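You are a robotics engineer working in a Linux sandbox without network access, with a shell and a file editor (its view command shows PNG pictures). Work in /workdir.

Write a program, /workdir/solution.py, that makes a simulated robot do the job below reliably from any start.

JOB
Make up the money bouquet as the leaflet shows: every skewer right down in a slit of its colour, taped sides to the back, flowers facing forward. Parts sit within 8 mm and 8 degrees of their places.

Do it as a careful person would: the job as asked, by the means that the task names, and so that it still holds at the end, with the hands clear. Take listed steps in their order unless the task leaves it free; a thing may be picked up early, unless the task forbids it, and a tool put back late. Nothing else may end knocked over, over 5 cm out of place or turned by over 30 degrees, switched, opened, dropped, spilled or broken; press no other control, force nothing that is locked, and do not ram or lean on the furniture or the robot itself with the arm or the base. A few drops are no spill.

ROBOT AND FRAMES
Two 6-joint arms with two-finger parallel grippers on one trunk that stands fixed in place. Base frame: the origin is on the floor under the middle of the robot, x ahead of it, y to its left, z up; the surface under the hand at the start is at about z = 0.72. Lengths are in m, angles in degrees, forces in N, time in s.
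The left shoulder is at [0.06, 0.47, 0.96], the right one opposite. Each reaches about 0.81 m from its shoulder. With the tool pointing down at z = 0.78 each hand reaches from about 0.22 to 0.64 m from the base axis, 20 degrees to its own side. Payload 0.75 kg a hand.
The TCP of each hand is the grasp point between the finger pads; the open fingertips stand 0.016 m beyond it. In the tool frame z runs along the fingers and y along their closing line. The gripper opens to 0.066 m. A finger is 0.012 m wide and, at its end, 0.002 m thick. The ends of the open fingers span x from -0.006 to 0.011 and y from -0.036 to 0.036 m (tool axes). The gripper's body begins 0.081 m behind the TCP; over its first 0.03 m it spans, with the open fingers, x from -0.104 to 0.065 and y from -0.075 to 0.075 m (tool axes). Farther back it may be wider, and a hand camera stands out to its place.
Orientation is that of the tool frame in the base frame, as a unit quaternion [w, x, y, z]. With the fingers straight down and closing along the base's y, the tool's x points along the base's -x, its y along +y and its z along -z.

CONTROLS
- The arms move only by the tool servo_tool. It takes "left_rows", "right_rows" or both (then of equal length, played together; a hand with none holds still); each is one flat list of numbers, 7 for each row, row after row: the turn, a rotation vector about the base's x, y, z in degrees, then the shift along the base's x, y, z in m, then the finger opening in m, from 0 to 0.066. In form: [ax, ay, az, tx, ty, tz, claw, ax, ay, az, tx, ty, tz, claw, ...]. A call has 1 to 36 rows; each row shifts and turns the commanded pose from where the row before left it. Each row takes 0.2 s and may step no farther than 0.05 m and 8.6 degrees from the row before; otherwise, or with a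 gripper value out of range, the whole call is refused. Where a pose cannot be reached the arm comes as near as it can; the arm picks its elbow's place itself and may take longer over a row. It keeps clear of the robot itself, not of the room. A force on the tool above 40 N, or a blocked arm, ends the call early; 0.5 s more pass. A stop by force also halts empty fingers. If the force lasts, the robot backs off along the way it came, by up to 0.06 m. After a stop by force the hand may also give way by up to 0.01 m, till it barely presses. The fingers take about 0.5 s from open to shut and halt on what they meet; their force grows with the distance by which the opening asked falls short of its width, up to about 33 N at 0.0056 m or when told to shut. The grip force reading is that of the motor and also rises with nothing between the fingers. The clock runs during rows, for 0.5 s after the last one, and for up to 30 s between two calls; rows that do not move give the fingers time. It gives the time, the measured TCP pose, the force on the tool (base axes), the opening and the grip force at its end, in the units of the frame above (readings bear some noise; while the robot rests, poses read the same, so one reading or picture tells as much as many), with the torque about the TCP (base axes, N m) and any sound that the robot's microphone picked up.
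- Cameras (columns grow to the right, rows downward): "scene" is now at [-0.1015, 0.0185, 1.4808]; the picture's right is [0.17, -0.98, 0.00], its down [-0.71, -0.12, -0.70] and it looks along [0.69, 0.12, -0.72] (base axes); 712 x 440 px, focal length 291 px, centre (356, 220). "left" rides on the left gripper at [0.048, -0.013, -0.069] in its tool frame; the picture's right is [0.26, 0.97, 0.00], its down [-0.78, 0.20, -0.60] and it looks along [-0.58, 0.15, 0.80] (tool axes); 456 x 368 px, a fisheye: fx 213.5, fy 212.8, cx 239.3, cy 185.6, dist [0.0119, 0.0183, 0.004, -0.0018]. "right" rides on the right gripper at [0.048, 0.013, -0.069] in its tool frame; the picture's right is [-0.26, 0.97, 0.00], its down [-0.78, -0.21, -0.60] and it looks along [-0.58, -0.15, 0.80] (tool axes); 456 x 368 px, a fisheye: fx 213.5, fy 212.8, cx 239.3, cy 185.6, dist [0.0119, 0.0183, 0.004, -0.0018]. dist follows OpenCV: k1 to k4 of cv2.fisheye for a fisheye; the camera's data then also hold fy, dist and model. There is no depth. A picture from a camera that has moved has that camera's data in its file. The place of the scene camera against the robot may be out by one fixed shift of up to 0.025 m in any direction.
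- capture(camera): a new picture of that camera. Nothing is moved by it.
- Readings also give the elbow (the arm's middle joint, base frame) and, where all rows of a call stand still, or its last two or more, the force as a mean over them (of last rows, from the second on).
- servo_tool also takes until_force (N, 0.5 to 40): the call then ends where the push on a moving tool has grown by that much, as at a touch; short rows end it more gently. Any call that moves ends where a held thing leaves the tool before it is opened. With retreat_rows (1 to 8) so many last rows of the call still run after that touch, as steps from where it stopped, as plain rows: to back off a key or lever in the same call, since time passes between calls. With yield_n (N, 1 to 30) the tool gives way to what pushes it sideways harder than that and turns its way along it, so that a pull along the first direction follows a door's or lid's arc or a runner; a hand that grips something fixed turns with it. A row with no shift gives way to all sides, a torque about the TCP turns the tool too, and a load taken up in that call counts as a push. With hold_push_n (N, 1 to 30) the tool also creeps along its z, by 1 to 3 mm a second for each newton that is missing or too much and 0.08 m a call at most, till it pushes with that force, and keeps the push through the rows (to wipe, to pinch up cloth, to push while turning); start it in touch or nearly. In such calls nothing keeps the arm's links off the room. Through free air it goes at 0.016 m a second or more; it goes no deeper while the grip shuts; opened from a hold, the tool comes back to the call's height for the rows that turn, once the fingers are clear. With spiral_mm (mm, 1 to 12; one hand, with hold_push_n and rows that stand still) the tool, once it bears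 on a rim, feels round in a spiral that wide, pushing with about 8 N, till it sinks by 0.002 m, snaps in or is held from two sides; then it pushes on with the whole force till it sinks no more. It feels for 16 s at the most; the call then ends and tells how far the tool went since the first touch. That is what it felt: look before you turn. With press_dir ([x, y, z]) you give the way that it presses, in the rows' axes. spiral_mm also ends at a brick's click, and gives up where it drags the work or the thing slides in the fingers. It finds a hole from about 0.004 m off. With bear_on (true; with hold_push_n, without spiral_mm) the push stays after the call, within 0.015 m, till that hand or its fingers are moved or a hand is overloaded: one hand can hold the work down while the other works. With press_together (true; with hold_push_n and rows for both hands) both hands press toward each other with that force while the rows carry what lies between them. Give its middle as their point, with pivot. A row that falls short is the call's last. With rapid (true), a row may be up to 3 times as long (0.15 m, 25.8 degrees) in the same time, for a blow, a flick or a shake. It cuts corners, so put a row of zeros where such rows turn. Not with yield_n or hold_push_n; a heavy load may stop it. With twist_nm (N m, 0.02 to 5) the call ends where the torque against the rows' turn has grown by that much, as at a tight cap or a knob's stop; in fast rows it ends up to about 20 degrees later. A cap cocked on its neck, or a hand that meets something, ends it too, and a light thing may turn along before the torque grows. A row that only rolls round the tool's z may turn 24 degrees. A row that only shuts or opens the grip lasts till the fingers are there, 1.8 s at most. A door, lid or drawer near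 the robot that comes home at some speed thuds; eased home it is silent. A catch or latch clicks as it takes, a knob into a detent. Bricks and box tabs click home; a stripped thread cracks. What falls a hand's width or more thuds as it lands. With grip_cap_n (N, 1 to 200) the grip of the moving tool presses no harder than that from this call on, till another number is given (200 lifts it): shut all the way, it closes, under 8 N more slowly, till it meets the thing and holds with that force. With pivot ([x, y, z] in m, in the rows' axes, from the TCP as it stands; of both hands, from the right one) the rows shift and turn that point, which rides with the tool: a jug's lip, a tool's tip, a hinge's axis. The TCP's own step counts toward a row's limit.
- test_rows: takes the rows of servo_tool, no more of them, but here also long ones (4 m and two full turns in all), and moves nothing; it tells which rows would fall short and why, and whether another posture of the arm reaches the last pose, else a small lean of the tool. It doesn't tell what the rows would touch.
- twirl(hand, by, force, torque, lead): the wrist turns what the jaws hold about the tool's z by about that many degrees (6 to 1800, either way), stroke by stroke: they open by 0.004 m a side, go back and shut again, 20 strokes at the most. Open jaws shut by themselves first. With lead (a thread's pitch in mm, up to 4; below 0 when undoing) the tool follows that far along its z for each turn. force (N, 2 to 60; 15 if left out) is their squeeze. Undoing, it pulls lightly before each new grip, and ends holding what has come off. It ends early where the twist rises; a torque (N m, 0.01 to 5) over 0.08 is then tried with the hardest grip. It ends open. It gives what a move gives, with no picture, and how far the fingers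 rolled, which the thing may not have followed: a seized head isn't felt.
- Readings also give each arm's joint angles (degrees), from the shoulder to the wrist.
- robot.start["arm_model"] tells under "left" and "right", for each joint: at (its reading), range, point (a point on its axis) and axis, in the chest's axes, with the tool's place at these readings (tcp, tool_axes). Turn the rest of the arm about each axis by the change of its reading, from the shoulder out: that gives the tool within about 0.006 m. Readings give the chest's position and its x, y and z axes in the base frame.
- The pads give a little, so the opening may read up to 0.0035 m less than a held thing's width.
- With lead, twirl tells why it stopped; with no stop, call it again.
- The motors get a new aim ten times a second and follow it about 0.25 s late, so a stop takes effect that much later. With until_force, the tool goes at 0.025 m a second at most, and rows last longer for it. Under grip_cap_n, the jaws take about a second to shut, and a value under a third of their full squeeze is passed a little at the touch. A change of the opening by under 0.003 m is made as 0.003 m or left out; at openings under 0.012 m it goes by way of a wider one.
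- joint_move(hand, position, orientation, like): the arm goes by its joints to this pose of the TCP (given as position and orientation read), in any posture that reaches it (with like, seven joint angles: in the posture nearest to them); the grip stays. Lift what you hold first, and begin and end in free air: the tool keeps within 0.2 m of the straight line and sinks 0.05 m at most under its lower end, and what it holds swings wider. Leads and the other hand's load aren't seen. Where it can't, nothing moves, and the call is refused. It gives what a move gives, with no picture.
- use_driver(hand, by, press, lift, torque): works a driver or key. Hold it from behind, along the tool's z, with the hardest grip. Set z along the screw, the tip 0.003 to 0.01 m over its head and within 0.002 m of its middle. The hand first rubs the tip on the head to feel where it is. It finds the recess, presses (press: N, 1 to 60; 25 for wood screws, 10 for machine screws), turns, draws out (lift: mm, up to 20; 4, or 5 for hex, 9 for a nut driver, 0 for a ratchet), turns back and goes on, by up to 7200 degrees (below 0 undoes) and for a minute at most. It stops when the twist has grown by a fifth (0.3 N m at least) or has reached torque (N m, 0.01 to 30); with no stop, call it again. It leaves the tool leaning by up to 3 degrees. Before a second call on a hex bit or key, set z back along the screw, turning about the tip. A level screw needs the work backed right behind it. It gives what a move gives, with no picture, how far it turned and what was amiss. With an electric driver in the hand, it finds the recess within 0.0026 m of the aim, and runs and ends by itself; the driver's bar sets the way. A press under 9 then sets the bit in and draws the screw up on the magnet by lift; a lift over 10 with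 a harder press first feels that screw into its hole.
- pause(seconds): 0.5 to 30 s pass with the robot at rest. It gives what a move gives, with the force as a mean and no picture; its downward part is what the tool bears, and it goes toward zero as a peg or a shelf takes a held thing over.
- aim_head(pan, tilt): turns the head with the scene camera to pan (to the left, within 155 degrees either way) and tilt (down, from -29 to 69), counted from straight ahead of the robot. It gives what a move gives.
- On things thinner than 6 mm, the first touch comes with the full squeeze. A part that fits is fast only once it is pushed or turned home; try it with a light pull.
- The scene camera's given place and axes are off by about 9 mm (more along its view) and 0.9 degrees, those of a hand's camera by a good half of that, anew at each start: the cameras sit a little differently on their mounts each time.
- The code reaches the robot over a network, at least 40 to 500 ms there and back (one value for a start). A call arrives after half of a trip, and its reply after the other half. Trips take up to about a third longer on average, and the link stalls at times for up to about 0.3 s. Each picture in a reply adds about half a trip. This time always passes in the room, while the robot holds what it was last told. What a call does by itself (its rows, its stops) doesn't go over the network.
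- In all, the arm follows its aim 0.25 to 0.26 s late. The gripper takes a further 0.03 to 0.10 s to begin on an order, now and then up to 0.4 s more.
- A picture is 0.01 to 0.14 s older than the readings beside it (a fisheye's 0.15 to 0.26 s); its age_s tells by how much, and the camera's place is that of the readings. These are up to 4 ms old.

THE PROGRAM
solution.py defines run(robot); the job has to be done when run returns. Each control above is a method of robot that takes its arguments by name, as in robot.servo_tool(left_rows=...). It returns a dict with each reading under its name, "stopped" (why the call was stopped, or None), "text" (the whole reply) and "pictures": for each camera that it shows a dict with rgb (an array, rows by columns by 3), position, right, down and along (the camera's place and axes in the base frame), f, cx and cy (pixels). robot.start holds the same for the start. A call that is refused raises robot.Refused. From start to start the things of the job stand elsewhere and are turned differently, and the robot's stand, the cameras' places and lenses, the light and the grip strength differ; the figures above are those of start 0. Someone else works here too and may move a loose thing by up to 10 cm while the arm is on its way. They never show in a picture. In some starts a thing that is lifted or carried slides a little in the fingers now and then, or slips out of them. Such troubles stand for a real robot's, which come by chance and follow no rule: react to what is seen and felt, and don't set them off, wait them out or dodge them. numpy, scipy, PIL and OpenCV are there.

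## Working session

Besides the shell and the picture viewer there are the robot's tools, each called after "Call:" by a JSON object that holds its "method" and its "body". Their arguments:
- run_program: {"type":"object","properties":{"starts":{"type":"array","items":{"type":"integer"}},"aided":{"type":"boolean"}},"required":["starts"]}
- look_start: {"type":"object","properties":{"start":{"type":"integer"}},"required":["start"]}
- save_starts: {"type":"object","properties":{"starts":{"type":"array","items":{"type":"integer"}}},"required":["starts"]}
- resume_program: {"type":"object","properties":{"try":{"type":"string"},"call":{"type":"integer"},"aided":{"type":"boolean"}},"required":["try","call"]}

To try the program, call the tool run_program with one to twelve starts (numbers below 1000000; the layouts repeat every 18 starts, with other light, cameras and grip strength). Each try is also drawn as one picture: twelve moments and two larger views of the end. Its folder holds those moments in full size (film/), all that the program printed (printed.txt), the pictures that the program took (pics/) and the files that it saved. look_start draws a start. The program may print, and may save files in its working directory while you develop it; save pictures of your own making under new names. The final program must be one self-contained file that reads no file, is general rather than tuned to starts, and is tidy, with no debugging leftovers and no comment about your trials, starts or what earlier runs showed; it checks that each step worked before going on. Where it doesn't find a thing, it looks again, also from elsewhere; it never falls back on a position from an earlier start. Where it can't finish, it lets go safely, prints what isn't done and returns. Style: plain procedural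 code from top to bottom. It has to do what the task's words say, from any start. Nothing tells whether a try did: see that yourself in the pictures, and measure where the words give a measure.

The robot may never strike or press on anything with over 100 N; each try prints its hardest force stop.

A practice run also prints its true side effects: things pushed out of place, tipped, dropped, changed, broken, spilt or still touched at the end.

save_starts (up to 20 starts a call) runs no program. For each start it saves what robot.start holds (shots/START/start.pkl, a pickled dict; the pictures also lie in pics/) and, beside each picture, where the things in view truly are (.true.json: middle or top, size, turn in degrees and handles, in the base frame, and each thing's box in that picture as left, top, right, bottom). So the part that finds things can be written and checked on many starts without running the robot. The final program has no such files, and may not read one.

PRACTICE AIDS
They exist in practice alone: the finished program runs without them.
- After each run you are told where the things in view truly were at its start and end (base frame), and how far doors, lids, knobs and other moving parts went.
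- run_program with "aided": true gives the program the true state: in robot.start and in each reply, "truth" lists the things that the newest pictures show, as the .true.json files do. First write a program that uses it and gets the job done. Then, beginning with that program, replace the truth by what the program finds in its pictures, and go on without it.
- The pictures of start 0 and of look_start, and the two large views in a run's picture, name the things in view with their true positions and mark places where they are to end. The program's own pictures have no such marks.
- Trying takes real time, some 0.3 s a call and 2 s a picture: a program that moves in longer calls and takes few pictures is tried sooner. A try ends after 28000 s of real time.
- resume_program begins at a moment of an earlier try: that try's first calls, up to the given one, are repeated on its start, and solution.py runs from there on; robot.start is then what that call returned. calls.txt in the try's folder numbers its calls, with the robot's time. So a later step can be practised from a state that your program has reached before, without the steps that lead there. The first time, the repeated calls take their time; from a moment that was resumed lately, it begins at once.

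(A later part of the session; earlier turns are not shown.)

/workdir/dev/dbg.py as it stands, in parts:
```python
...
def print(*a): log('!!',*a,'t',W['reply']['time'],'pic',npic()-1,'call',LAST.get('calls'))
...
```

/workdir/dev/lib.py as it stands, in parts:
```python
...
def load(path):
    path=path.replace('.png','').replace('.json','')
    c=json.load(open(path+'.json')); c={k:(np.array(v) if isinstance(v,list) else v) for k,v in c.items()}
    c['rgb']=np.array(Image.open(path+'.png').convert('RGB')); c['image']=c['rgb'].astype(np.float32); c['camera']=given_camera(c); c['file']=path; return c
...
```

```bash
cd /workdir && wc -l src/*.py && cat src/a_head.py src/b_move.py src/j_job.py
```

```text
   212 src/a_head.py
   201 src/b_move.py
   161 src/c_plate.py
   295 src/d_room.py
   261 src/e_route.py
   157 src/f_look.py
   302 src/g_stick.py
   377 src/h_find.py
   286 src/i_handle.py
   130 src/j_job.py
  2382 total
"""Make up the money bouquet: every skewer goes, face forward, into the slit of its colour."""
from itertools import combinations, product

import cv2
import numpy as np
from scipy import ndimage
from scipy.optimize import least_squares
from scipy.sparse.csgraph import dijkstra
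from scipy.spatial import cKDTree
from scipy.spatial.distance import cdist
from scipy.spatial.transform import Rotation

HANDS = ('left', 'right')
SIDE = {'left': 1.0, 'right': -1.0}
OTHER = {'left': 'right', 'right': 'left'}
UP = np.array([0.0, 0.0, 1.0])
RANDOM = np.random.default_rng(1)

# Everything that is learnt while the program runs.
W = {}


class Trouble(Exception):
    """A step did not work out."""


# ---------------------------------------------------------------- geometry

def turn(axis, angle):
    """Rotation(s) by angle (radians) about x, y or z (axis 0, 1, 2)."""
    angle = np.asarray(angle, float)
    i, j = (axis + 1) % 3, (axis + 2) % 3
    R = np.zeros(angle.shape + (3, 3))
    R[..., axis, axis] = 1
    R[..., i, i] = R[..., j, j] = np.cos(angle)
    R[..., j, i] = np.sin(angle)
    R[..., i, j] = -R[..., j, i]
    return R


def spin(axis, degrees):
    return turn(axis, np.radians(degrees))


def frame(R=np.eye(3), p=(0, 0, 0)):
    T = np.eye(4)
    T[:3, :3], T[:3, 3] = R, p
    return T


def inverse(T):
    return frame(T[:3, :3].T, -T[:3, :3].T @ T[:3, 3])


def apply(T, points):
    return np.asarray(points, float) @ T[:3, :3].T + T[:3, 3]


def shifted(T, step):
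    return frame(T[:3, :3], T[:3, 3] + step)


def nudge(x):
    """The frame of a small motion: rotation vector, then shift."""
    return frame(cv2.Rodrigues(np.array(x[:3], float))[0], x[3:6])


def rotvec(R):
    return Rotation.from_matrix(R).as_rotvec()


def gap(A, B):
    """The small motion, in A's axes, that takes frame A to frame B."""
    D = inverse(A) @ B
    return np.r_[rotvec(D[:3, :3]), D[:3, 3]]


def unit(v):
    v = np.asarray(v, float)
    return v / (np.linalg.norm(v, axis=-1, keepdims=True) + 1e-12)


def norm(v):
    return np.linalg.norm(v, axis=-1)


# ---------------------------------------------------------------- arms

UPPER_ARM, FOREARM, HAND_LENGTH = np.array([0.06, 0, 0.3]), 0.3, 0.1996
JOINT_LOW = np.radians([-170, -98, 20, -168, -100, -168])
JOINT_HIGH = np.radians([170, 68, 170, 168, 120, 168])
LEAST_BEND = np.radians(12)
LEVEL = np.array([[0, 0, 1.0], [0, 1, 0], [-1, 0, 0]])


def shoulder(hand):
    return np.array([0.06, 0.47 * SIDE[hand], 0.96])


def links(hand, q):
    """Tool rotation, TCP, wrist, elbow and the crook of the upper arm, for one or many postures."""
    q, s = np.asarray(q), SIDE[hand]
    upper = turn(2, -s * q[..., 0]) @ turn(1, q[..., 1])
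    fore = upper @ turn(1, q[..., 2] - np.pi / 2)
    palm = fore @ turn(0, -s * q[..., 3]) @ turn(1, q[..., 4]) @ turn(0, -s * q[..., 5])
    elbow = shoulder(hand) + upper @ UPPER_ARM
    wrist = elbow + FOREARM * fore[..., 0]
    return palm @ LEVEL, wrist + HAND_LENGTH * palm[..., 0], wrist, elbow, elbow - UPPER_ARM[0] * upper[..., 0]


def forward(hand, q):
    return frame(*links(hand, q)[:2])


def solve(hand, T, bend):
    """The posture with the wrist bent this way (1 or -1) that gives a tool pose; None beyond the arm's length."""
    s, upper = SIDE[hand], norm(UPPER_ARM)
    palm = T[:3, :3] @ LEVEL.T
    w = T[:3, 3] - HAND_LENGTH * palm[:, 0] - shoulder(hand)
    d = norm(w)
    if not 0.05 < d < upper + FOREARM - 1e-4:
        return None
    heading, rise = np.arctan2(w[1], w[0]), np.arctan2(w[2], np.hypot(w[0], w[1]))
    a = np.arccos((upper ** 2 + d * d - FOREARM ** 2) / (2 * upper * d))
    b = np.arccos((FOREARM ** 2 + d * d - upper ** 2) / (2 * FOREARM * d))
    q2 = np.pi / 2 - rise - a - np.arctan2(UPPER_ARM[0], UPPER_ARM[2])
    M = (turn(2, heading) @ turn(1, b - rise)).T @ palm
    return np.array([-s * heading, q2, b - rise + np.pi / 2 - q2, -s * np.arctan2(bend * M[1, 0], -bend * M[2, 0]),
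                     bend * np.arccos(np.clip(M[0, 0], -1, 1)), -s * np.arctan2(bend * M[0, 1], bend * M[0, 2])])


def in_range(hand, q, slack=0):
    """Whether postures lie well within the joints' ranges, with the wrist not straight."""
    motor = q - W['offset'][hand]
    return np.all((motor > JOINT_LOW - slack) & (motor < JOINT_HIGH + slack), -1) & (abs(motor[..., 4]) > LEAST_BEND - slack)


def posture(hand, T, bend, slack=0):
    """The posture for a tool pose, or None if the arm cannot take it."""
    q = solve(hand, T, bend)
    return q if q is not None and in_range(hand, q, slack) and (q[4] - W['offset'][hand][4]) * bend > 0 else None


def aimed(heading, pitch, roll=0.0):
    """Tool rotation: fingers towards heading, pitched down; at roll 0 the camera is under them."""
    return spin(2, heading) @ spin(1, pitch) @ spin(0, roll) @ LEVEL


def read_pose(reply, hand):
    w, x, y, z = reply[hand + '_orientation']
    return frame(Rotation.from_quat([x, y, z, w]).as_matrix(), reply[hand + '_position'])


def read_joints(reply, hand):
    """The motors' angles, refined with the more finely given TCP position."""
    q = np.radians(np.delete(reply[hand + '_joint angles'], 2))
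    tcp = links(hand, np.vstack([q, q + 1e-5 * np.eye(6)]))[1]
    J = (tcp[1:] - tcp[0]).T / 1e-5
    return q + J.T @ np.linalg.solve(J @ J.T + 0.05 * np.eye(3), reply[hand + '_position'] - tcp[0])


# ---------------------------------------------------------------- cameras

def given_camera(pic):
    u, _, v = np.linalg.svd(np.array([pic['right'], pic['down'], pic['along']]).T)
    return frame(u @ v, pic['position'])


def lens_factor(pic, angle):
    k, a2 = pic['dist'], angle * angle
    return 1 + a2 * (k[0] + a2 * (k[1] + a2 * (k[2] + a2 * k[3])))


def project(pic, points, camera=None):
    """Pixels of points, seen from the picture's camera or from the given camera pose."""
    camera = pic['camera'] if camera is None else camera
    P = (np.asarray(points, float) - camera[:3, 3]) @ camera[:3, :3]
    if pic.get('dist') is None:
        scale = 1 / np.maximum(P[..., 2], 1e-3)
    else:
        r = np.hypot(P[..., 0], P[..., 1]) + 1e-12
        angle = np.arctan2(r, P[..., 2])
        scale = angle * lens_factor(pic, np.minimum(angle, 1.6)) / r
    return np.stack([pic['cx'] + pic['f'] * scale * P[..., 0],
                     pic['cy'] + pic.get('fy', pic['f']) * scale * P[..., 1]], -1)


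def rays(pic, pixels):
    """Unit directions, in the base frame, through pixels."""
    pixels = np.asarray(pixels, float)
    x, y = (pixels[..., 0] - pic['cx']) / pic['f'], (pixels[..., 1] - pic['cy']) / pic.get('fy', pic['f'])
    r = np.hypot(x, y) + 1e-12
    angle = np.arctan(r)
    if pic.get('dist') is not None:
        for _ in range(8):
            angle = r / lens_factor(pic, angle)
    return np.stack([np.sin(angle) * x / r, np.sin(angle) * y / r, np.cos(angle)], -1) @ pic['camera'][:3, :3].T


def on_level(pic, pixels, height):
    """Where the rays through pixels meet a level plane."""
    d, origin = rays(pic, pixels), pic['camera'][:3, 3]
    return origin + d * ((height - origin[2]) / np.minimum(d[..., 2], -1e-3))[..., None]


def sample(image, pixels):
    """The image's values at pixels (any shape, ending in 2)."""
    flat = np.asarray(pixels, np.float32).reshape(-1, 2)
    count = len(flat)
    flat = np.resize(flat, (count // 1024 + 1, 1024, 2))
    values = cv2.remap(image, flat, None, cv2.INTER_LINEAR, borderMode=cv2.BORDER_CONSTANT)
    return values.reshape((-1,) + image.shape[2:])[:count].reshape(np.shape(pixels)[:-1] + image.shape[2:])


# ---------------------------------------------------------------- moving

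JOINT_STIFFNESS = np.array([80, 80, 80, 50, 40, 40])


def take_reply(reply):
    W['reply'] = reply
    for hand in HANDS:
        W['motors'][hand] = read_joints(reply, hand)


def joints(hand):
    """The arm's true posture."""
    return W['motors'][hand] + W['offset'][hand]


def tool(hand):
    return forward(hand, joints(hand))


def drag(hand, q):
    """By how much the arm's weight bends the joints from their commands, and by how much friction holds them back."""
    _, _, wrist, elbow, _ = links(hand, q)
    outward = turn(2, -SIDE[hand] * q[0])[:, 0]
    sag = np.array([0, (2.2 * wrist + 0.5 * elbow - 2.7 * shoulder(hand)) @ outward, 2.1 * (wrist - elbow) @ outward, 0, 0, 0])
    return np.radians(sag), np.radians([0.15, max(0.3, 0.75 * sag[1]), 0.5, 0.22, 0.25, 0.2])


def command_for(hand, q, way):
    """The command that brings the arm to rest at posture q when its joints come from the given ways."""
    sag, friction = drag(hand, q)
    return q - W['offset'][hand] + friction * way - sag + W['trim'][hand]


def play(hand, commands, claw=None, rest=1, **options):
    """Run through joint commands as rows; False if the robot stopped or fell short."""
    claw = W['claw'][hand] if claw is None else claw
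    poses = [forward(hand, q) for q in [W['command'][hand]] + list(commands)]
    rows = [[*np.degrees(rotvec(B[:3, :3] @ A[:3, :3].T)), *(B[:3, 3] - A[:3, 3]), claw] for A, B in zip(poses, poses[1:])]
    rows += [[0, 0, 0, 0, 0, 0, claw]] * rest
    W['claw'][hand] = claw
    for first in range(0, len(rows), 36):
        flat = [float(value) for row in rows[first:first + 36] for value in row]
        reply = W['robot'].servo_tool(**{hand + '_rows': flat}, **options)
        take_reply(reply)
        if reply['stopped'] or any('out of reach' in key for key in reply):
            W['command'][hand] = W['motors'][hand]
            by_joints(hand, joints(hand))
            if 'left the tool' in (reply['stopped'] or '') and held(hand):
                lose(held(hand))
            return False
    if len(commands):
        W['command'][hand] = commands[-1]
    return True


def by_joints(hand, q):
    """Go by the joints to a nearby posture. Unlike rows, this passes a straight wrist and sets the command afresh."""
    W['trim'][hand], W['way'][hand] = np.zeros(6), np.zeros(6)
    command = command_for(hand, q, 0)
    T = forward(hand, command)
    try:
        take_reply(W['robot'].joint_move(hand=hand, position=T[:3, 3].tolist(),
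                                         orientation=np.roll(Rotation.from_matrix(T[:3, :3]).as_quat(), 1).tolist(),
                                         like=np.degrees(np.insert(command, 2, 0)).tolist()))
    except W['robot'].Refused:
        return False
    W['command'][hand] = W['motors'][hand] if W['reply']['stopped'] else command
    return not W['reply']['stopped']


def divide(hand, path, step):
    """Postures along a path, so close together that the tool goes no farther than step from one to the next."""
    out = [path[0]]
    for a, b in zip(path, path[1:]):
        R, tcp = links(hand, np.linspace(a, b, 9))[:2]
        angle = norm(rotvec(R[1:] @ R[:-1].transpose(0, 2, 1))).max() * 8
        count = int(max(norm(np.diff(tcp, axis=0)).max() * 8 / step, angle / (step * 3), abs(b - a).max() / (step * 4))) + 1
        out += list(np.linspace(a, b, count + 1)[1:])
    return out


def lead_for(hand, q, force):
    """By how much the soft joints' commands must lead for the TCP to exert this force."""
    tcp = links(hand, np.vstack([q, q + 1e-5 * np.eye(6)]))[1]
    return (tcp[1:] - tcp[0]) @ force / 1e-5 / JOINT_STIFFNESS


def follow(hand, path, step=0.03, learn=0.7, force=np.zeros(3), **options):
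    """Move from the present posture through the postures of path, allowing for friction and sag."""
    before = joints(hand)
    path, way, commands = divide(hand, [before] + list(path), step), W['way'][hand], []
    for a, b in zip(path, path[1:]):
        way = np.where(abs(b - a) > 2e-4, np.sign(b - a), way)
        commands.append(command_for(hand, b, way) + lead_for(hand, b, force))
    if not play(hand, divide(hand, [W['command'][hand]] + commands, 0.042)[1:], **options):
        return False
    W['way'][hand] = way
    W['trim'][hand] = np.clip(W['trim'][hand] + learn * (path[-1] - joints(hand)), -0.035, 0.035)
    return True


def straight(hand, q, T):
    """Postures that take the tool from posture q in a straight line to T; None if some are out of reach."""
    start = forward(hand, q)
    d = gap(start, T)
    count = int(max(norm(d[3:]) / 0.01, norm(d[:3]) / 0.06)) + 1
    path = [posture(hand, start @ nudge(d * (k + 1) / count), np.sign(q[4]), 0.07) for k in range(count)]
    if any(p is None for p in path) or abs(np.diff([q] + path, axis=0)).max() > 0.6:
        return None
    return path


def glide(hand, T, step=0.012, **options):
    path = straight(hand, joints(hand), T)
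    if path is None:
        raise Trouble('out of reach')
    return follow(hand, path, step, **options)


def creep(hand, step, point=(0, 0, 0), twist=(0, 0, 0)):
    """Shift the command by a small step and turn it about a point of the tool, both in the base's axes."""
    old, way = W['command'][hand], W['way'][hand]
    C = forward(hand, old)
    R = nudge([*twist, 0, 0, 0])[:3, :3] @ C[:3, :3]
    new = solve(hand, frame(R, apply(C, point) + step - R @ point), np.sign(old[4]))
    if new is None or abs(new - old).max() > 0.5:
        raise Trouble('out of reach')
    if abs(new[1] - old[1]) > 0.0008:
        # The shoulder follows a change of direction only once the command has crossed its friction.
        back = np.sign(new[1] - old[1]) - way[1]
        new[1] += 0.85 * back * drag(hand, new)[1][1]
        way[1] += back
    if not play(hand, divide(hand, [old, new], 0.005)[1:], rest=0):
        raise Trouble('the hand met something')


def home_in(hand, T, heading, distances, point=(0, 0, 0), within=0.001):
    """Bring a point of the tool to its place in pose T by way of stops at these distances before it; gives the miss.

    The joints' friction stays the same as long as they keep going one way, so each step can correct the last.
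    """
    for stop in (*distances, 0, 0, 0, 0):
        miss = apply(T, point) - stop * heading - apply(tool(hand), point)
        along = miss @ heading
        if not stop and norm(miss - along * heading) < within and along < 1.5 * within:
            break
        creep(hand, 0.8 * (miss - along * heading) + 0.9 * max(along, 0.3 * along) * heading, point,
              rotvec(T[:3, :3] @ tool(hand)[:3, :3].T) * (0.7 if stop > 0.003 else 0))
    note_trim(hand)
    return apply(tool(hand), point) - apply(T, point)


def note_trim(hand):
    """Take the command as the right one for where the arm now stands free."""
    error = W['command'][hand] - command_for(hand, joints(hand), W['way'][hand])
    W['trim'][hand] = np.clip(W['trim'][hand] + error, -0.02, 0.02)


def grip(hand, opening, **options):
    """Set the fingers; gives the opening that they come to."""
    play(hand, [], opening, rest=3, **options)
    return W['reply'][hand + '_opening']


def unhidden(pic, tools, claws):
    """A mask of a picture that leaves out the fingers of both hands."""
    mask = np.ones(pic['image'].shape[:2], np.float32)
    for hand in HANDS:
        balls = hand_balls(hand, claws[hand])[:42]
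        centres = apply(tools[hand], balls[:, :3])
        for centre, radius in zip(project(pic, centres), pic['f'] * balls[:, 3] / norm(centres - pic['camera'][:3, 3])):
            cv2.circle(mask, (int(centre[0]), int(centre[1])), int(radius * 1.15), 0, -1)
    return mask


def picture(name):
    """A new picture, with its camera's best known pose."""
    pic = dict(W['robot'].capture(camera=name)['pictures'][name])
    pic['image'], pic['name'] = np.asarray(pic['rgb'], np.float32), name
    if name in HANDS:
        pic['motors'] = W['motors'][name]
        pic['camera'] = tool(name) @ camera_in_tool(name)
        pic['open'] = unhidden(pic, {hand: tool(hand) for hand in HANDS}, {hand: W['reply'][hand + '_opening'] for hand in HANDS})
    else:
        pic['camera'], pic['open'] = given_camera(pic), np.ones(pic['image'].shape[:2], np.float32)
    return pic


def wake(robot):
    """Set up what is known from the first readings."""
    W.update(robot=robot, views=[], parts=[], racks=[], unexplored=[], last_seen={}, shadows={}, motors={})
    W.update(whites={hand: [] for hand in HANDS}, bound_for={hand: [] for hand in HANDS})
    take_reply(robot.start)
    W['claw'] = {hand: 0.066 for hand in HANDS}
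    for key in ('offset', 'mount_error', 'trim', 'way'):
        W[key] = {hand: np.zeros(6) for hand in HANDS}
    W['command'] = {hand: command_for(hand, joints(hand), 0) for hand in HANDS}
    W['mount'] = {hand: inverse(tool(hand)) @ given_camera(robot.start['pictures'][hand]) for hand in HANDS}


# ---------------------------------------------------------------- the job

def kind_for(slit):
    return next(kind for kind in KINDS if KINDS[kind][0] == SLITS[slit][0])


def part_for(slit):
    """The part that is in a slit, else one of its colour: the one that is held, one that lies, or the foremost."""
    parts = [part for part in W['parts'] if part['kind'] == kind_for(slit) and part['slit'] in (slit, None)]
    return min(parts, default=None, key=lambda part: (
        part['slit'] is None, not part['hand'], len(part['tried']) // 3, part['sunk'], part['pose'][0, 3]))


def fetch(part, slit):
    """Measure a free part and pick it up in the way that suits its slit."""
    hand = hand_for(part['pose'][:3, 3])
    park(OTHER[hand])
    grip(hand, 0.04, grip_cap_n=200)
    if not examine(part, hand, *((0.006, 0.03) if part['sunk'] else (0.005, 0.08))):
        forget(part)
        raise Trouble('it is not where it was')
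    if runs_into(slit, part['pose']) and tip_in(slit, part)[2] < 0.01:
        part.update(slit=slit, sunk=SLIT_DEPTH / 2, last_hand=hand)
        return
    pick = best_pick(part, slit)
    if not pick:
        part['tried'] += W['grasps'][part['kind']][:3]
        raise Trouble('there is no way to pick it up')
    park(OTHER[pick[1]])
    pick_up(part, pick[1], pick[2][0])


def carry_on(part, slit):
    """Put a held part into its slit, or pass it on if another grasp is better for that."""
    if not by_body(part['grasp']) and 0.001 < W['reply'][part['hand'] + '_opening'] < 0.003:
        put_down(part)
        raise Trouble('the skewer has rolled over between the fingers')
    routes = onward(part, slit, part['hand'], as_held(part), 12)
    chain = next((chain for _, chain in routes if workable(part, part['hand'], chain)), None)
    if chain is None:
        raise Trouble('there is no way into the slit')
    if chain[1:]:
        pass_on(part, chain[1])
    else:
        put_in(part, slit)


def is_home(part):
    """Whether a part is seen to be right down in its slit."""
    hand = part['last_hand']
    park(OTHER[hand])
    grip(hand, 0.04, grip_cap_n=200)
    eyes = []
    for _ in range(5):
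        depth = seen_depth(part, hand, eyes)
        if depth is not None:
            part['sunk'] = depth
            if depth < SLIT_DEPTH - 0.003:
                return False
            part['pose'] = raised(slit_frame(part['slit']), -SLIT_DEPTH)
            return True
    forget(part)
    raise Trouble('it is not seen in its slit')


def fill(slit):
    """Get a part of the slit's colour right down into it; False if that does not work out."""
    troubles = 0
    for _ in range(30):
        part, W['bound_for'] = part_for(slit), {hand: [] for hand in HANDS}
        try:
            if part is None or kind_for(slit) in W['last_seen']:
                if not search(kind_for(slit), []) and part is None:
                    break
            elif part['hand']:
                carry_on(part, slit)
            elif part['slit'] is None:
                fetch(part, slit)
            elif is_home(part):
                return True
            else:
                press_home(part)
        except Trouble as trouble:
            print('%s slit: %s' % (SLITS[slit][0], trouble))
            troubles += 1
            if troubles > 7:
                break
    return False


def free_hands():
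    """Put down what is still held and take both hands away; False if that does not work out."""
    try:
        for part in filter(None, map(held, HANDS)):
            put_down(part)
        for hand in HANDS:
            park(hand)
    except Trouble as trouble:
        print('hands: %s' % trouble)
    return not any(map(held, HANDS))


def prepare():
    """Raise the hands, find the plate, calibrate the arms on it and find the parts."""
    for hand in HANDS:
        by_joints(hand, joints(hand))
        follow(hand, [joints(hand) - (0, 0.22, 0, 0, 0, 0)], learn=0)
        grip(hand, 0.04)
    W['plate'] = find_plate()
    survey(learn_the_arms())


def run(robot):
    wake(robot)
    W['grasps'] = {kind: stick_grasps(kind) + face_grasps(kind) for kind in KINDS}
    undone = list(range(len(SLITS)))
    try:
        prepare()
        for slit in list(undone):
            if fill(slit) or free_hands() and fill(slit):
                undone.remove(slit)
            elif not free_hands():
                break
    except (Trouble, robot.Refused) as trouble:
        print('stopped: %s' % trouble)
    if 'plate' in W:
        free_hands()
    print('not done: the slits in ' + ', '.join(SLITS[slit][0] for slit in undone) if undone else 'the bouquet is made up')
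```

```bash
cd /workdir && ls runs/040_start80 | head; grep -nE "^ *(100[5-9]|101[0-9]|102[0-1])\b" runs/040_start80/calls.txt | cut -c1-260; cat src/i_handle.py
```

```text
calls.txt
film
film.png
log.txt
pics
printed.txt
rec.pkl
solution.py
1005:1005 2036.7 s servo_tool
1006:1006 2037.7 s servo_tool
1007:1007 2038.5 s servo_tool
1008:1008 2039.7 s servo_tool
1009:1009 2041.1 s servo_tool
1010:1010 2041.9 s servo_tool
1011:1011 2042.7 s servo_tool
1012:1012 2043.4 s servo_tool
1013:1013 2044.2 s servo_tool
1014:1014 2045.0 s servo_tool
1015:1015 2045.8 s servo_tool
1016:1016 2046.6 s servo_tool
1017:1017 2047.4 s joint_move
1018:1018 2048.8 s servo_tool
1019:1019 2051.2 s servo_tool
1020:1020 2055.3 s servo_tool
1021:1021 2056.5 s servo_tool


# ---------------------------------------------------------------- handling

GENTLE_GRIP, LIGHT_GRIP = 15, 6


def touch_down(hand):
    """Lower the fingertips till they rest lightly on what is under them."""
    height = tool(hand)[2, 3]
    for count in range(1, 8):
        creep(hand, UP * -0.002)
        if tool(hand)[2, 3] > height - 0.002 * count + 0.005:
            return


def close_on(part, hand, grasp, lightly=False):
    """Come up to a part and take hold of it; gives the part's pose in the tool's frame."""
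    T = squared_up(part, grasp) @ grasp['G']
    heading, short = approach(grasp, T), 0.005 * (grasp['style'] == 'tips')
    if (not glide(hand, shifted(T, -0.028 * heading))
            or norm(home_in(hand, shifted(T, -short * heading), heading, (0.022, 0.014, 0.006))) > 0.005):
        raise Trouble('the hand met something')
    if grasp['style'] == 'poke':
        return inverse(tool(hand)) @ raised(pose_of(part), POKE_GAP)
    if short:
        touch_down(hand)
    before, soft = squared_up(part, grasp), by_body(grasp) and KINDS[part['kind']][4] > 0.01
    grip(hand, 0.0, grip_cap_n=LIGHT_GRIP if lightly else GENTLE_GRIP if soft else 200)
    if grip(hand, 0.0) < (0.003 if soft else -1 if by_body(grasp) else 0.0015):
        raise Trouble('the fingers closed on nothing')
    # The pads square the part up and centre it between them.
    hold = inverse(tool(hand)) @ before
    squared = nudge([*np.cross(hold[:3, :3] @ grasp['G'][:3, 1], (0, 1, 0)), 0, 0, 0])[:3, :3] @ hold[:3, :3]
    spot = apply(grasp['G'], (0, 0, 0.007))
    return frame(squared, apply(hold, spot) * (1, 0, 1) - squared @ spot)


def by_body(grasp):
    return grasp['style'] == 'face'


def let_go(hand, opening, by):
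    """Open the fingers and draw them back."""
    grip(hand, opening, grip_cap_n=200)
    for share in (1, 0.5):
        path = straight(hand, joints(hand), backed(tool(hand), by * share))
        if path:
            follow(hand, path, 0.012, learn=0.3)
            return


def take(part, hand, grasp, lightly=False):
    """Take hold of a part that stands or lies."""
    part['tried'].append(grasp)
    grip(hand, grasp['claw'], grip_cap_n=200)
    way = way_to(part, hand, grasp, surroundings(without=part))
    if not way:
        raise Trouble('the grasp is out of reach')
    travel(hand, way[1])
    if not part['sunk'] and in_view(part, hand) and not glance(part, hand):
        raise Trouble('it is no longer where it was')
    try:
        part.update(hold=close_on(part, hand, grasp, lightly), hand=hand, last_hand=hand, grasp=grasp)
    except Trouble:
        let_go(hand, grasp['claw'], 0.04)
        raise


# Tilts and twists, in degrees, that free a jammed skewer, and the force along it meanwhile.
SHAKES = [(0, 0, 0), (0, 0, 0), (0, 1.5, 3), (0, -1.5, -3), (2, 0, 0), (-2, 0, 0), (0, 3, -3), (0, -3, 3)]
SHAKE_FORCE = 5


def slide(part, mouth, goal):
    """Move a held part along a slit till its point is at height goal over the mouth, or it jams; gives the height."""
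    hand, shakes, stalled = part['hand'], list(SHAKES), False
    height = apply(inverse(mouth), pose_of(part)[:3, 3])[2]
    sign = np.sign(goal - height)
    while shakes and (goal - height) * sign > 0.0015:
        step = sign * 0.003 if stalled else np.clip(goal - height, -0.009, 0.013)
        aim = mouth @ nudge([*np.radians(shakes[0]), 0, 0, 0]) @ frame(p=(0, 0, height + step))
        path = straight(hand, joints(hand), aim @ inverse(part['hold']))
        if path:
            follow(hand, path, 0.005, learn=0, force=stalled * sign * SHAKE_FORCE * mouth[:3, 2])
        before, height = height, apply(inverse(mouth), pose_of(part)[:3, 3])[2]
        stalled = (height - before) * sign < 0.002
        if stalled:
            shakes = shakes[1:] if abs(goal - height) > 0.0065 else []
    return height


def ease_off(hand):
    """Stop pushing."""
    follow(hand, [joints(hand)], learn=0)


def pick_up(part, hand, grasp):
    take(part, hand, grasp)
    mouth, depth = raised(pose_of(part), part['sunk']), part['sunk']
    if not depth:
        glide(hand, shifted(tool(hand), first_move(part)), 0.006, learn=0)
    elif slide(part, mouth, 0.018) < 0.005:
        slide(part, mouth, -depth)
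        ease_off(hand)
        part['hand'] = None
        let_go(hand, grasp['claw'], 0.04)
        raise Trouble('the skewer sticks in the rack')
    part['sunk'] = 0


def as_held(part):
    return dict(part['grasp'], G=inverse(part['hold']), real=True)


def measure_held(part, by_plate=False):
    """Measure how a part sits in the hand; a part that is gone is forgotten."""
    hand = part['hand']
    if examine(part, OTHER[hand], 0.005, 0.06, by_plate):
        return
    still_gripped = by_body(part['grasp']) or W['reply'][hand + '_opening'] > 0.0015
    if still_gripped and (find_in_hand(part) or find_in_hand(part)):
        raise Trouble('it has moved in the fingers')
    forget(part)
    raise Trouble('it is no longer in the hand')


def pass_on(part, takes):
    """Pass a part to the other hand, which is to take it by this grasp."""
    giver, taker = part['hand'], OTHER[part['hand']]
    place = meeting(part, giver, as_held(part), takes)
    if not place:
        raise Trouble('no place to pass it on')
    park(taker)
    travel(giver, place[2])
    grip(taker, takes['claw'], grip_cap_n=200)
    measure_held(part)
    T = pose_of(part) @ takes['G']
    way = manage(taker, [backed(T, 0.06), T], surroundings(without=part), takes['claw'], 0.01)
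    if not way or hands_apart(giver, as_held(part), takes) < 0.002:
        raise Trouble('the grasp is out of reach')
    travel(taker, way[1])
    try:
        hold, opening = close_on(part, taker, takes), part['grasp']['claw']
    except Trouble:
        let_go(taker, takes['claw'], 0.06)
        raise
    part.update(hand=taker, last_hand=taker, hold=hold, grasp=takes)
    let_go(giver, opening, 0.06)
    park(giver)


def tip_in(slit, part):
    """The skewer's point in the slit's frame."""
    return (inverse(slit_frame(slit)) @ pose_of(part))[:3, 3]


def over(part, slit, spot):
    """The tool's pose that holds a skewer parallel to a slit, with its point at this spot of the slit's frame."""
    return slit_frame(slit) @ frame(p=spot) @ inverse(part['hold'])


def line_up(part, slit, aim):
    """Bring the point close over a slit's mouth and measure it there against the marks; False if it is not seen."""
    hand = part['hand']
    glide(hand, over(part, slit, (*aim, 0.02)))
    home_in(hand, over(part, slit, (*aim, 0.009)), -slit_frame(slit)[:3, 2], (0.005,), part['hold'][:3, 3], 0.0015)
    return examine(part, OTHER[hand], 0.002, 0.025, by_plate=True, fine=0.0007)


def peck(part, slit, aim):
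    """Lower the point into the mouth under a light push, each time that it is well centred; False if it stays outside."""
    hand, S, lag = part['hand'], slit_frame(slit), 0
    tip = tip_in(slit, part)
    for count in range(16):
        miss = aim - tip[:2]
        if lag or tip[2] < 0.005 and (abs(miss) < np.array([0.0007, 0.0009]) * (1 + 0.1 * count)).all():
            step = np.r_[0.5 * miss * (tip[2] > 0), -0.003]
        else:
            step = np.r_[0.7 * miss, np.clip(0.0035 - tip[2], -0.003, 0.002 * (tip[2] < 0.002))]
        if not lag:
            note_trim(hand)
            pressed_from = tip[:2]
        creep(hand, S[:3, :3] @ step, part['hold'][:3, 3], rotvec(S[:3, :3] @ pose_of(part)[:3, :3].T) * 0.7 * (count == 0))
        before, tip = tip, tip_in(slit, part)
        if lag or step[2] == -0.003 and tip[2] < 0.002:
            lag = max(lag + tip[2] - before[2] + 0.003, 1e-6)
        if tip[2] < -0.006 or lag > (0.0055 if norm(tip[:2] - pressed_from) > 0.0018 else 0.012):
            break
    return tip[2] < -0.0045


def gone_in(part, slit):
    """Push a skewer on that seems to have found its slit; whether it is really in."""
    hold = part['hold']
    depth = -slide(part, slit_frame(slit), -0.017)
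    if depth < 0.0095:
        return False
    part.update(sunk=depth, slit=slit, pose=raised(slit_frame(slit), -depth))
    if by_body(part['grasp']):
        # A body may have turned in the fingers instead.
        ease_off(part['hand'])
        seen = examine(part, OTHER[part['hand']], 0.003, 0.04, by_plate=True, fine=0.0015) and runs_into(slit, pose_of(part))
        part['hold'] = hold
        return seen
    return True


def push(part, depth):
    """Push a held part down its slit, as far as depth or till it stops; then ease off and let go."""
    hand, S = part['hand'], slit_frame(part['slit'])
    if by_body(part['grasp']):
        grip(hand, 0.0, grip_cap_n=LIGHT_GRIP)
    depth = min(-slide(part, S, -depth - 0.003 * (depth > SLIT_DEPTH)), SLIT_DEPTH)
    ease_off(hand)
    part.update(pose=raised(S, -depth), hand=None, sunk=depth)
    let_go(hand, loose(part['kind'], part['grasp']), 0.05)


ASIDE = np.array([(0, 0), (0, 0), (0, 0), (1.5, 0), (-1.5, 0), (0, 2), (0, -2), (0, 0)]) / 1000


def put_in(part, slit):
    """Put a held part into a slit, with the other hand's camera looking on."""
    hand, S = part['hand'], slit_frame(slit)
    way = way_in(part, slit, hand, as_held(part), surroundings(without=part))
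    park(OTHER[hand])
    travel(hand, way[1])
    grip(OTHER[hand], 0.04, grip_cap_n=200)
    W['bound_for'][hand] = [solve(hand, over(part, slit, (0, 0, -way[2])), np.sign(way[1][4]))]
    measure_held(part, by_plate=True)
    for aside in ASIDE:
        way = way_in(part, slit, hand, as_held(part), surroundings(without=part))
        if not way:
            raise Trouble('the slit is out of reach')
        # A leaning slit's mouth is wider on the side that it leans to.
        aim = aside + (0, 0.0016 * np.sin(np.radians(SLITS[slit][4])))
        try:
            seen = line_up(part, slit, aim)
            entered = seen and peck(part, slit, aim) and gone_in(part, slit)
        except Trouble:
            if part['hand'] and tip_in(slit, part)[2] < 0.02:
                slide(part, S, 0.025)
                part.update(sunk=0, slit=None)
            raise
        doubtful = part['sunk'] or not seen
        # A skewer that cannot be drawn back is in the slit after all.
        if entered or slide(part, S, 0.025 if doubtful else 0.016) < 0.005:
            part.update(sunk=max(-tip_in(slit, part)[2], 0.001), slit=slit)
            push(part, way[2])
            return
        part.update(sunk=0, slit=None)
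        if doubtful:
            measure_held(part, by_plate=True)
    raise Trouble('the skewer does not find its slit')


def press_home(part):
    """Push a part on that is not right down, by a light grip or from on top."""
    ways = ways_to(part)
    if not ways:
        raise Trouble('it cannot be reached to press it home')
    _, hand, grasp = min(ways, key=lambda way: way[0] + 7 * way[2]['height'])
    park(OTHER[hand])
    take(part, hand, grasp, lightly=True)
    push(part, SLIT_DEPTH + 0.002)


def put_down(part):
    """Let go of a held part as low over a free spot of the table as the arm can bring it."""
    hand, claw, options = part['hand'], part['grasp']['claw'], []
    scene, load = surroundings(hand, without=part), load_of(hand)
    balls = np.vstack([load, hand_balls(hand, claw)])
    for _ in range(1500):
        R = aimed(*RANDOM.uniform((-90, 30, -180), (90, 90, 180)))
        middle, lowest = R @ load[:, :3].mean(0), (balls[:, :3] @ R[2] - balls[:, 3]).min()
        spot = apply(W['plate'], (*RANDOM.uniform((-0.18, -0.15), (-0.11, 0.15)), 0.008 - TABLE_DROP))
        q = posture(hand, frame(R, spot - (*middle[:2], lowest)), RANDOM.choice((1, -1)))
        if q is not None and clearance(hand, q, scene, claw, load)[0] > 0.006:
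            options.append((middle[2] - lowest, q))
    if not options:
        raise Trouble('there is no room to put it down')
    park(OTHER[hand])
    travel(hand, min(options, key=first)[1])
    forget(part)
    let_go(hand, claw, 0.06)
```

```bash
cd /workdir && cat dev/lib.py | head -40; OPENBLAS_NUM_THREADS=1 python3 - <<'E'
import pickle,numpy as np
r=pickle.load(open('runs/040_start80/rec.pkl','rb'))
print(type(r), r.keys() if isinstance(r,dict) else len(r))
E
```

```text
import sys,glob,json,pickle,time,os
_src=''.join(open(f).read() for f in sorted(glob.glob('/workdir/src/*.py')))
open('/tmp/all_src.py','w').write(_src)
exec(compile(_src,'/tmp/all_src.py','exec'))
from PIL import Image
np.set_printoptions(precision=2,suppress=True,linewidth=200)
def load(path):
    path=path.replace('.png','').replace('.json','')
    c=json.load(open(path+'.json')); c={k:(np.array(v) if isinstance(v,list) else v) for k,v in c.items()}
    c['rgb']=np.array(Image.open(path+'.png').convert('RGB')); c['image']=c['rgb'].astype(np.float32); c['camera']=given_camera(c); c['file']=path; return c
def show(im,scale=1,out='/workdir/pics/z.png'):
    im=np.clip(im,0,255).astype(np.uint8)
    if scale!=1: im=cv2.resize(im,None,fx=scale,fy=scale,interpolation=cv2.INTER_CUBIC)
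    Image.fromarray(im).save(out)
def tile(ims,cols):
    h=max(i.shape[0] for i in ims); w=max(i.shape[1] for i in ims); M=np.zeros((h*((len(ims)+cols-1)//cols),w*cols,3),np.uint8)
    for k,i in enumerate(ims):
        i=np.clip(i,0,255); i=np.dstack([i]*3) if i.ndim==2 else i
        M[(k//cols)*h:(k//cols)*h+i.shape[0],(k%cols)*w:(k%cols)*w+i.shape[1]]=i
    return M
def dots(im,uv,col,scale=1,r=1):
    for u in np.reshape(uv,(-1,2)):
        if np.all(abs(u)<3000): cv2.circle(im,tuple(np.round(((u+0.5)*scale-0.5)*16).astype(int)),r*16,col,-1,cv2.LINE_AA,4)
def big(pic,scale): return cv2.resize(pic['rgb'],None,fx=scale,fy=scale,interpolation=cv2.INTER_CUBIC)
def runlog(run):
    """(pic file, last reply) pairs from an xlib log"""
    L=pickle.load(open(f'/workdir/runs/{run}/log.pkl','rb')); files=[f for f in sorted(glob.glob(f'/workdir/runs/{run}/pics/*.png')) if '/000_' not in f]
    out=[]; last=None
    for t,r in L:
        if t=='move': last=r
        if t.startswith('cap'): out.append((files[len(out)],last))
    return out
def fresh(start):
    s=pickle.load(open(f'/workdir/shots/{start}/start.pkl','rb'))
    W.update(offset={h:np.zeros(6) for h in HANDS},mount_error={h:np.zeros(6) for h in HANDS},views=[],last_seen={},shadows={},bound_for={h:[] for h in HANDS},mount={h:inverse(forward(h,read_joints(s,h)))@given_camera(s['pictures'][h]) for h in HANDS})
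    return s
def recpics(run):
    """pictures of a dbg run, with calibrated cameras and both tool poses"""
    run=(glob.glob(f'/workdir/runs/{run}') or glob.glob(f'/workdir/runs/{run}*'))[0]; REC,w=pickle.load(open(run+'/rec.pkl','rb')); W.update(w); W.setdefault('unexplored',[])
    files=[f for f in sorted(glob.glob(run.replace('/runs/','/keep/')+'/*.png') or glob.glob(run+'/pics/*.png'),key=lambda f:int(f.split('/')[-1].split('_')[0])) if '/000_' not in f]; out=[]
<class 'tuple'> 2
```

```bash
cd /workdir && OPENBLAS_NUM_THREADS=1 python3 - <<'E'
import pickle,numpy as np
REC,w=pickle.load(open('runs/040_start80/rec.pkl','rb'))
print(len(REC), type(REC[0]), [type(x) for x in REC[0]] if not isinstance(REC[0],dict) else REC[0].keys())
for i in range(1004,1021):
    e=REC[i]
    print(i, str(e)[:60] if not isinstance(e,(tuple,list)) else [ (x if isinstance(x,(str,int,float)) else type(x).__name__) for x in e])
E
```

```text
674 <class 'tuple'> [<class 'str'>, <class 'str'>, <class 'numpy.ndarray'>, <class 'numpy.ndarray'>, <class 'numpy.ndarray'>, <class 'numpy.ndarray'>, <class 'numpy.ndarray'>, <class 'numpy.ndarray'>, <class 'list'>, <class 'list'>, <class 'bool'>]Traceback (most recent call last):
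  File "<stdin>", line 5, in <module>
IndexError: list index out of range
```

```bash
cd /workdir && cat dev/mk.sh; grep -n "REC" dev/dbg*.py | cut -c1-260 | head; cat dev/hit.py | cut -c1-220
```

```text
#!/bin/bash
cd /workdir; cat src/*.py dev/dbg.py "$@" > solution.py; python3 -m py_compile solution.py
7:LOGF=open('log.txt','w'); REC=[]
10:def npic(): return sum(r[0]=='pic' for r in REC)
15:    REC.append(('move',hand,b,path[-1],W['command'][hand],W['motors'][hand],W['way'][hand].copy(),W['offset'][hand].copy(),r[hand+'_force'],r[hand+'_torque'],ok))
22:    REC.append(('pic',name,p['camera'].copy(),{h:tool(h) for h in HANDS},dict(claws={h:W['reply'][h+'_opening'] for h in HANDS},motors={h:W['motors'][h].copy() for h in HANDS},truth=LAST.get('truth'),parts=copy.deepcopy(W.get('parts')),plate=W.get('plate'),
24:def dump(): pickle.dump((REC,{k:v for k,v in W.items() if k not in('robot','reply','grasps')}),open('rec.pkl','wb'))
70:    n=LAST.get('calls',0); REC.append(('check',n,copy.deepcopy({k:v for k,v in W.items() if k not in('robot','reply','grasps')}),copy.deepcopy(LAST.get('foot')))); log('CHECK',n,tag,'t',W['reply']['time'],'real %.0f cpu %.0f'%(time.time()-T0,time.process_ti
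79:wrap('find_stick',lambda r,pic,T,kind,span,reach,swing: REC.append(('find',pic['index'],pic['camera'].copy(),T.copy(),kind,span,reach,swing,r)) or FITS.append('' if r else '%dx'%pic['index']))
"""hit.py RUN_startS : what was near at each stopped move"""
exec(open('/workdir/dev/lib.py').read())
REC,w=pickle.load(open(f'/workdir/runs/{sys.argv[1]}/rec.pkl','rb')); W.update(w); W.setdefault('unexplored',[]); n=0
for m in REC:
    if m[0]=='pic': e=m[4]; n+=1
    if m[0]=='move' and not m[-1]:
        hand=m[1]; q=m[5]+m[7]; W.update(parts=[p for p in e['parts'] if not p['hand']],shadows={}); W['offset'][hand]=m[7]
        for name,qq in (('stop',q),('goal',m[3])):
            c,r=arm_balls(hand,qq,0.04); c=c[0]; near=[]
            for label,sc in [('f%d'%i,obstacles([b])) for i,b in enumerate(furniture())]+[(p['kind']+str(p['slit']),obstacles(part_boxes(p['kind'],p['pose']))) for p in W['parts']]+[('wrap',obstacles(furniture()[:1],None
                d=distance(c,sc)-r; near.append((d.min(),label,d.argmin(),(c[d.argmin()]-W['plate'][:3,3])*1000))
            print('pic',n,hand[0],name,'q',np.degrees(qq).round(),'tcp',((forward(hand,qq)[:3,3]-W['plate'][:3,3])*1000).round(),*['%s:%.0f b%d%s'%(l,d*1000,i,x.round()) for d,l,i,x in sorted(near,key=first)[:2]])
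print('plate',W['plate'][:3,3]*1000)
```

```bash
cd /workdir && cat src/*.py > solution.py && python3 - <<'E'
import ast,re,builtins,collections
s=open('solution.py').read(); t=ast.parse(s)
defs=[]
for n in t.body:
    if isinstance(n,(ast.FunctionDef,ast.ClassDef)): defs.append(n.name)
    elif isinstance(n,ast.Assign):
        for x in n.targets:
            defs+= [y.id for y in ast.walk(x) if isinstance(y,ast.Name)]
    elif isinstance(n,(ast.Import,ast.ImportFrom)): defs+=[a.asname or a.name for a in n.names]
loads=collections.Counter(x.id for x in ast.walk(t) if isinstance(x,ast.Name) and isinstance(x.ctx,ast.Load))
print('unused',[d for d in defs if not loads[d]])
print('dups',[d for d,c in collections.Counter(defs).items() if c>1])
# undefined / unused locals
for f in t.body:
    if isinstance(f,ast.FunctionDef):
        st={x.id for x in ast.walk(f) if isinstance(x,ast.Name) and isinstance(x.ctx,ast.Store)}|{a.arg for x in ast.walk(f) if isinstance(x,ast.arguments) for a in x.args+x.kwonlyargs+[y for y in (x.vararg,x.kwarg) if y]}|{x.name for x in ast.walk(f) if isinstance(x,(ast.FunctionDef,ast.ExceptHandler)) and x is not f and x.name}
        ld={x.id for x in ast.walk(f) if isinstance(x,ast.Name) and isinstance(x.ctx,ast.Load)}
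        u=[n for n in ld-st if n not in defs and not hasattr(builtins,n)]
        v=[n for n in st-ld if n!='_']
        if u or v: print(f.name,'undefined',u,'unused',v)
print('max line',max(map(len,s.splitlines())),len(s.splitlines()))
print(re.findall(r'.*(?:open\(|truth|pickle|print\().*',s))
E
```

```text
unused ['dijkstra', 'read_pose', 'on_level', 'tool_pose', 'run']
dups []
mark_edges undefined [] unused ['back']
max line 139 2382
["    print('the %s is nowhere to be seen' % kind)", '            print(trouble)', "            print('%s slit: %s' % (SLITS[slit][0], trouble))", "        print('hands: %s' % trouble)", "        print('stopped: %s' % trouble)", "    print('not done: the slits in ' + ', '.join(SLITS[slit][0] for slit in undone) if undone else 'the bouquet is made up')"]
```

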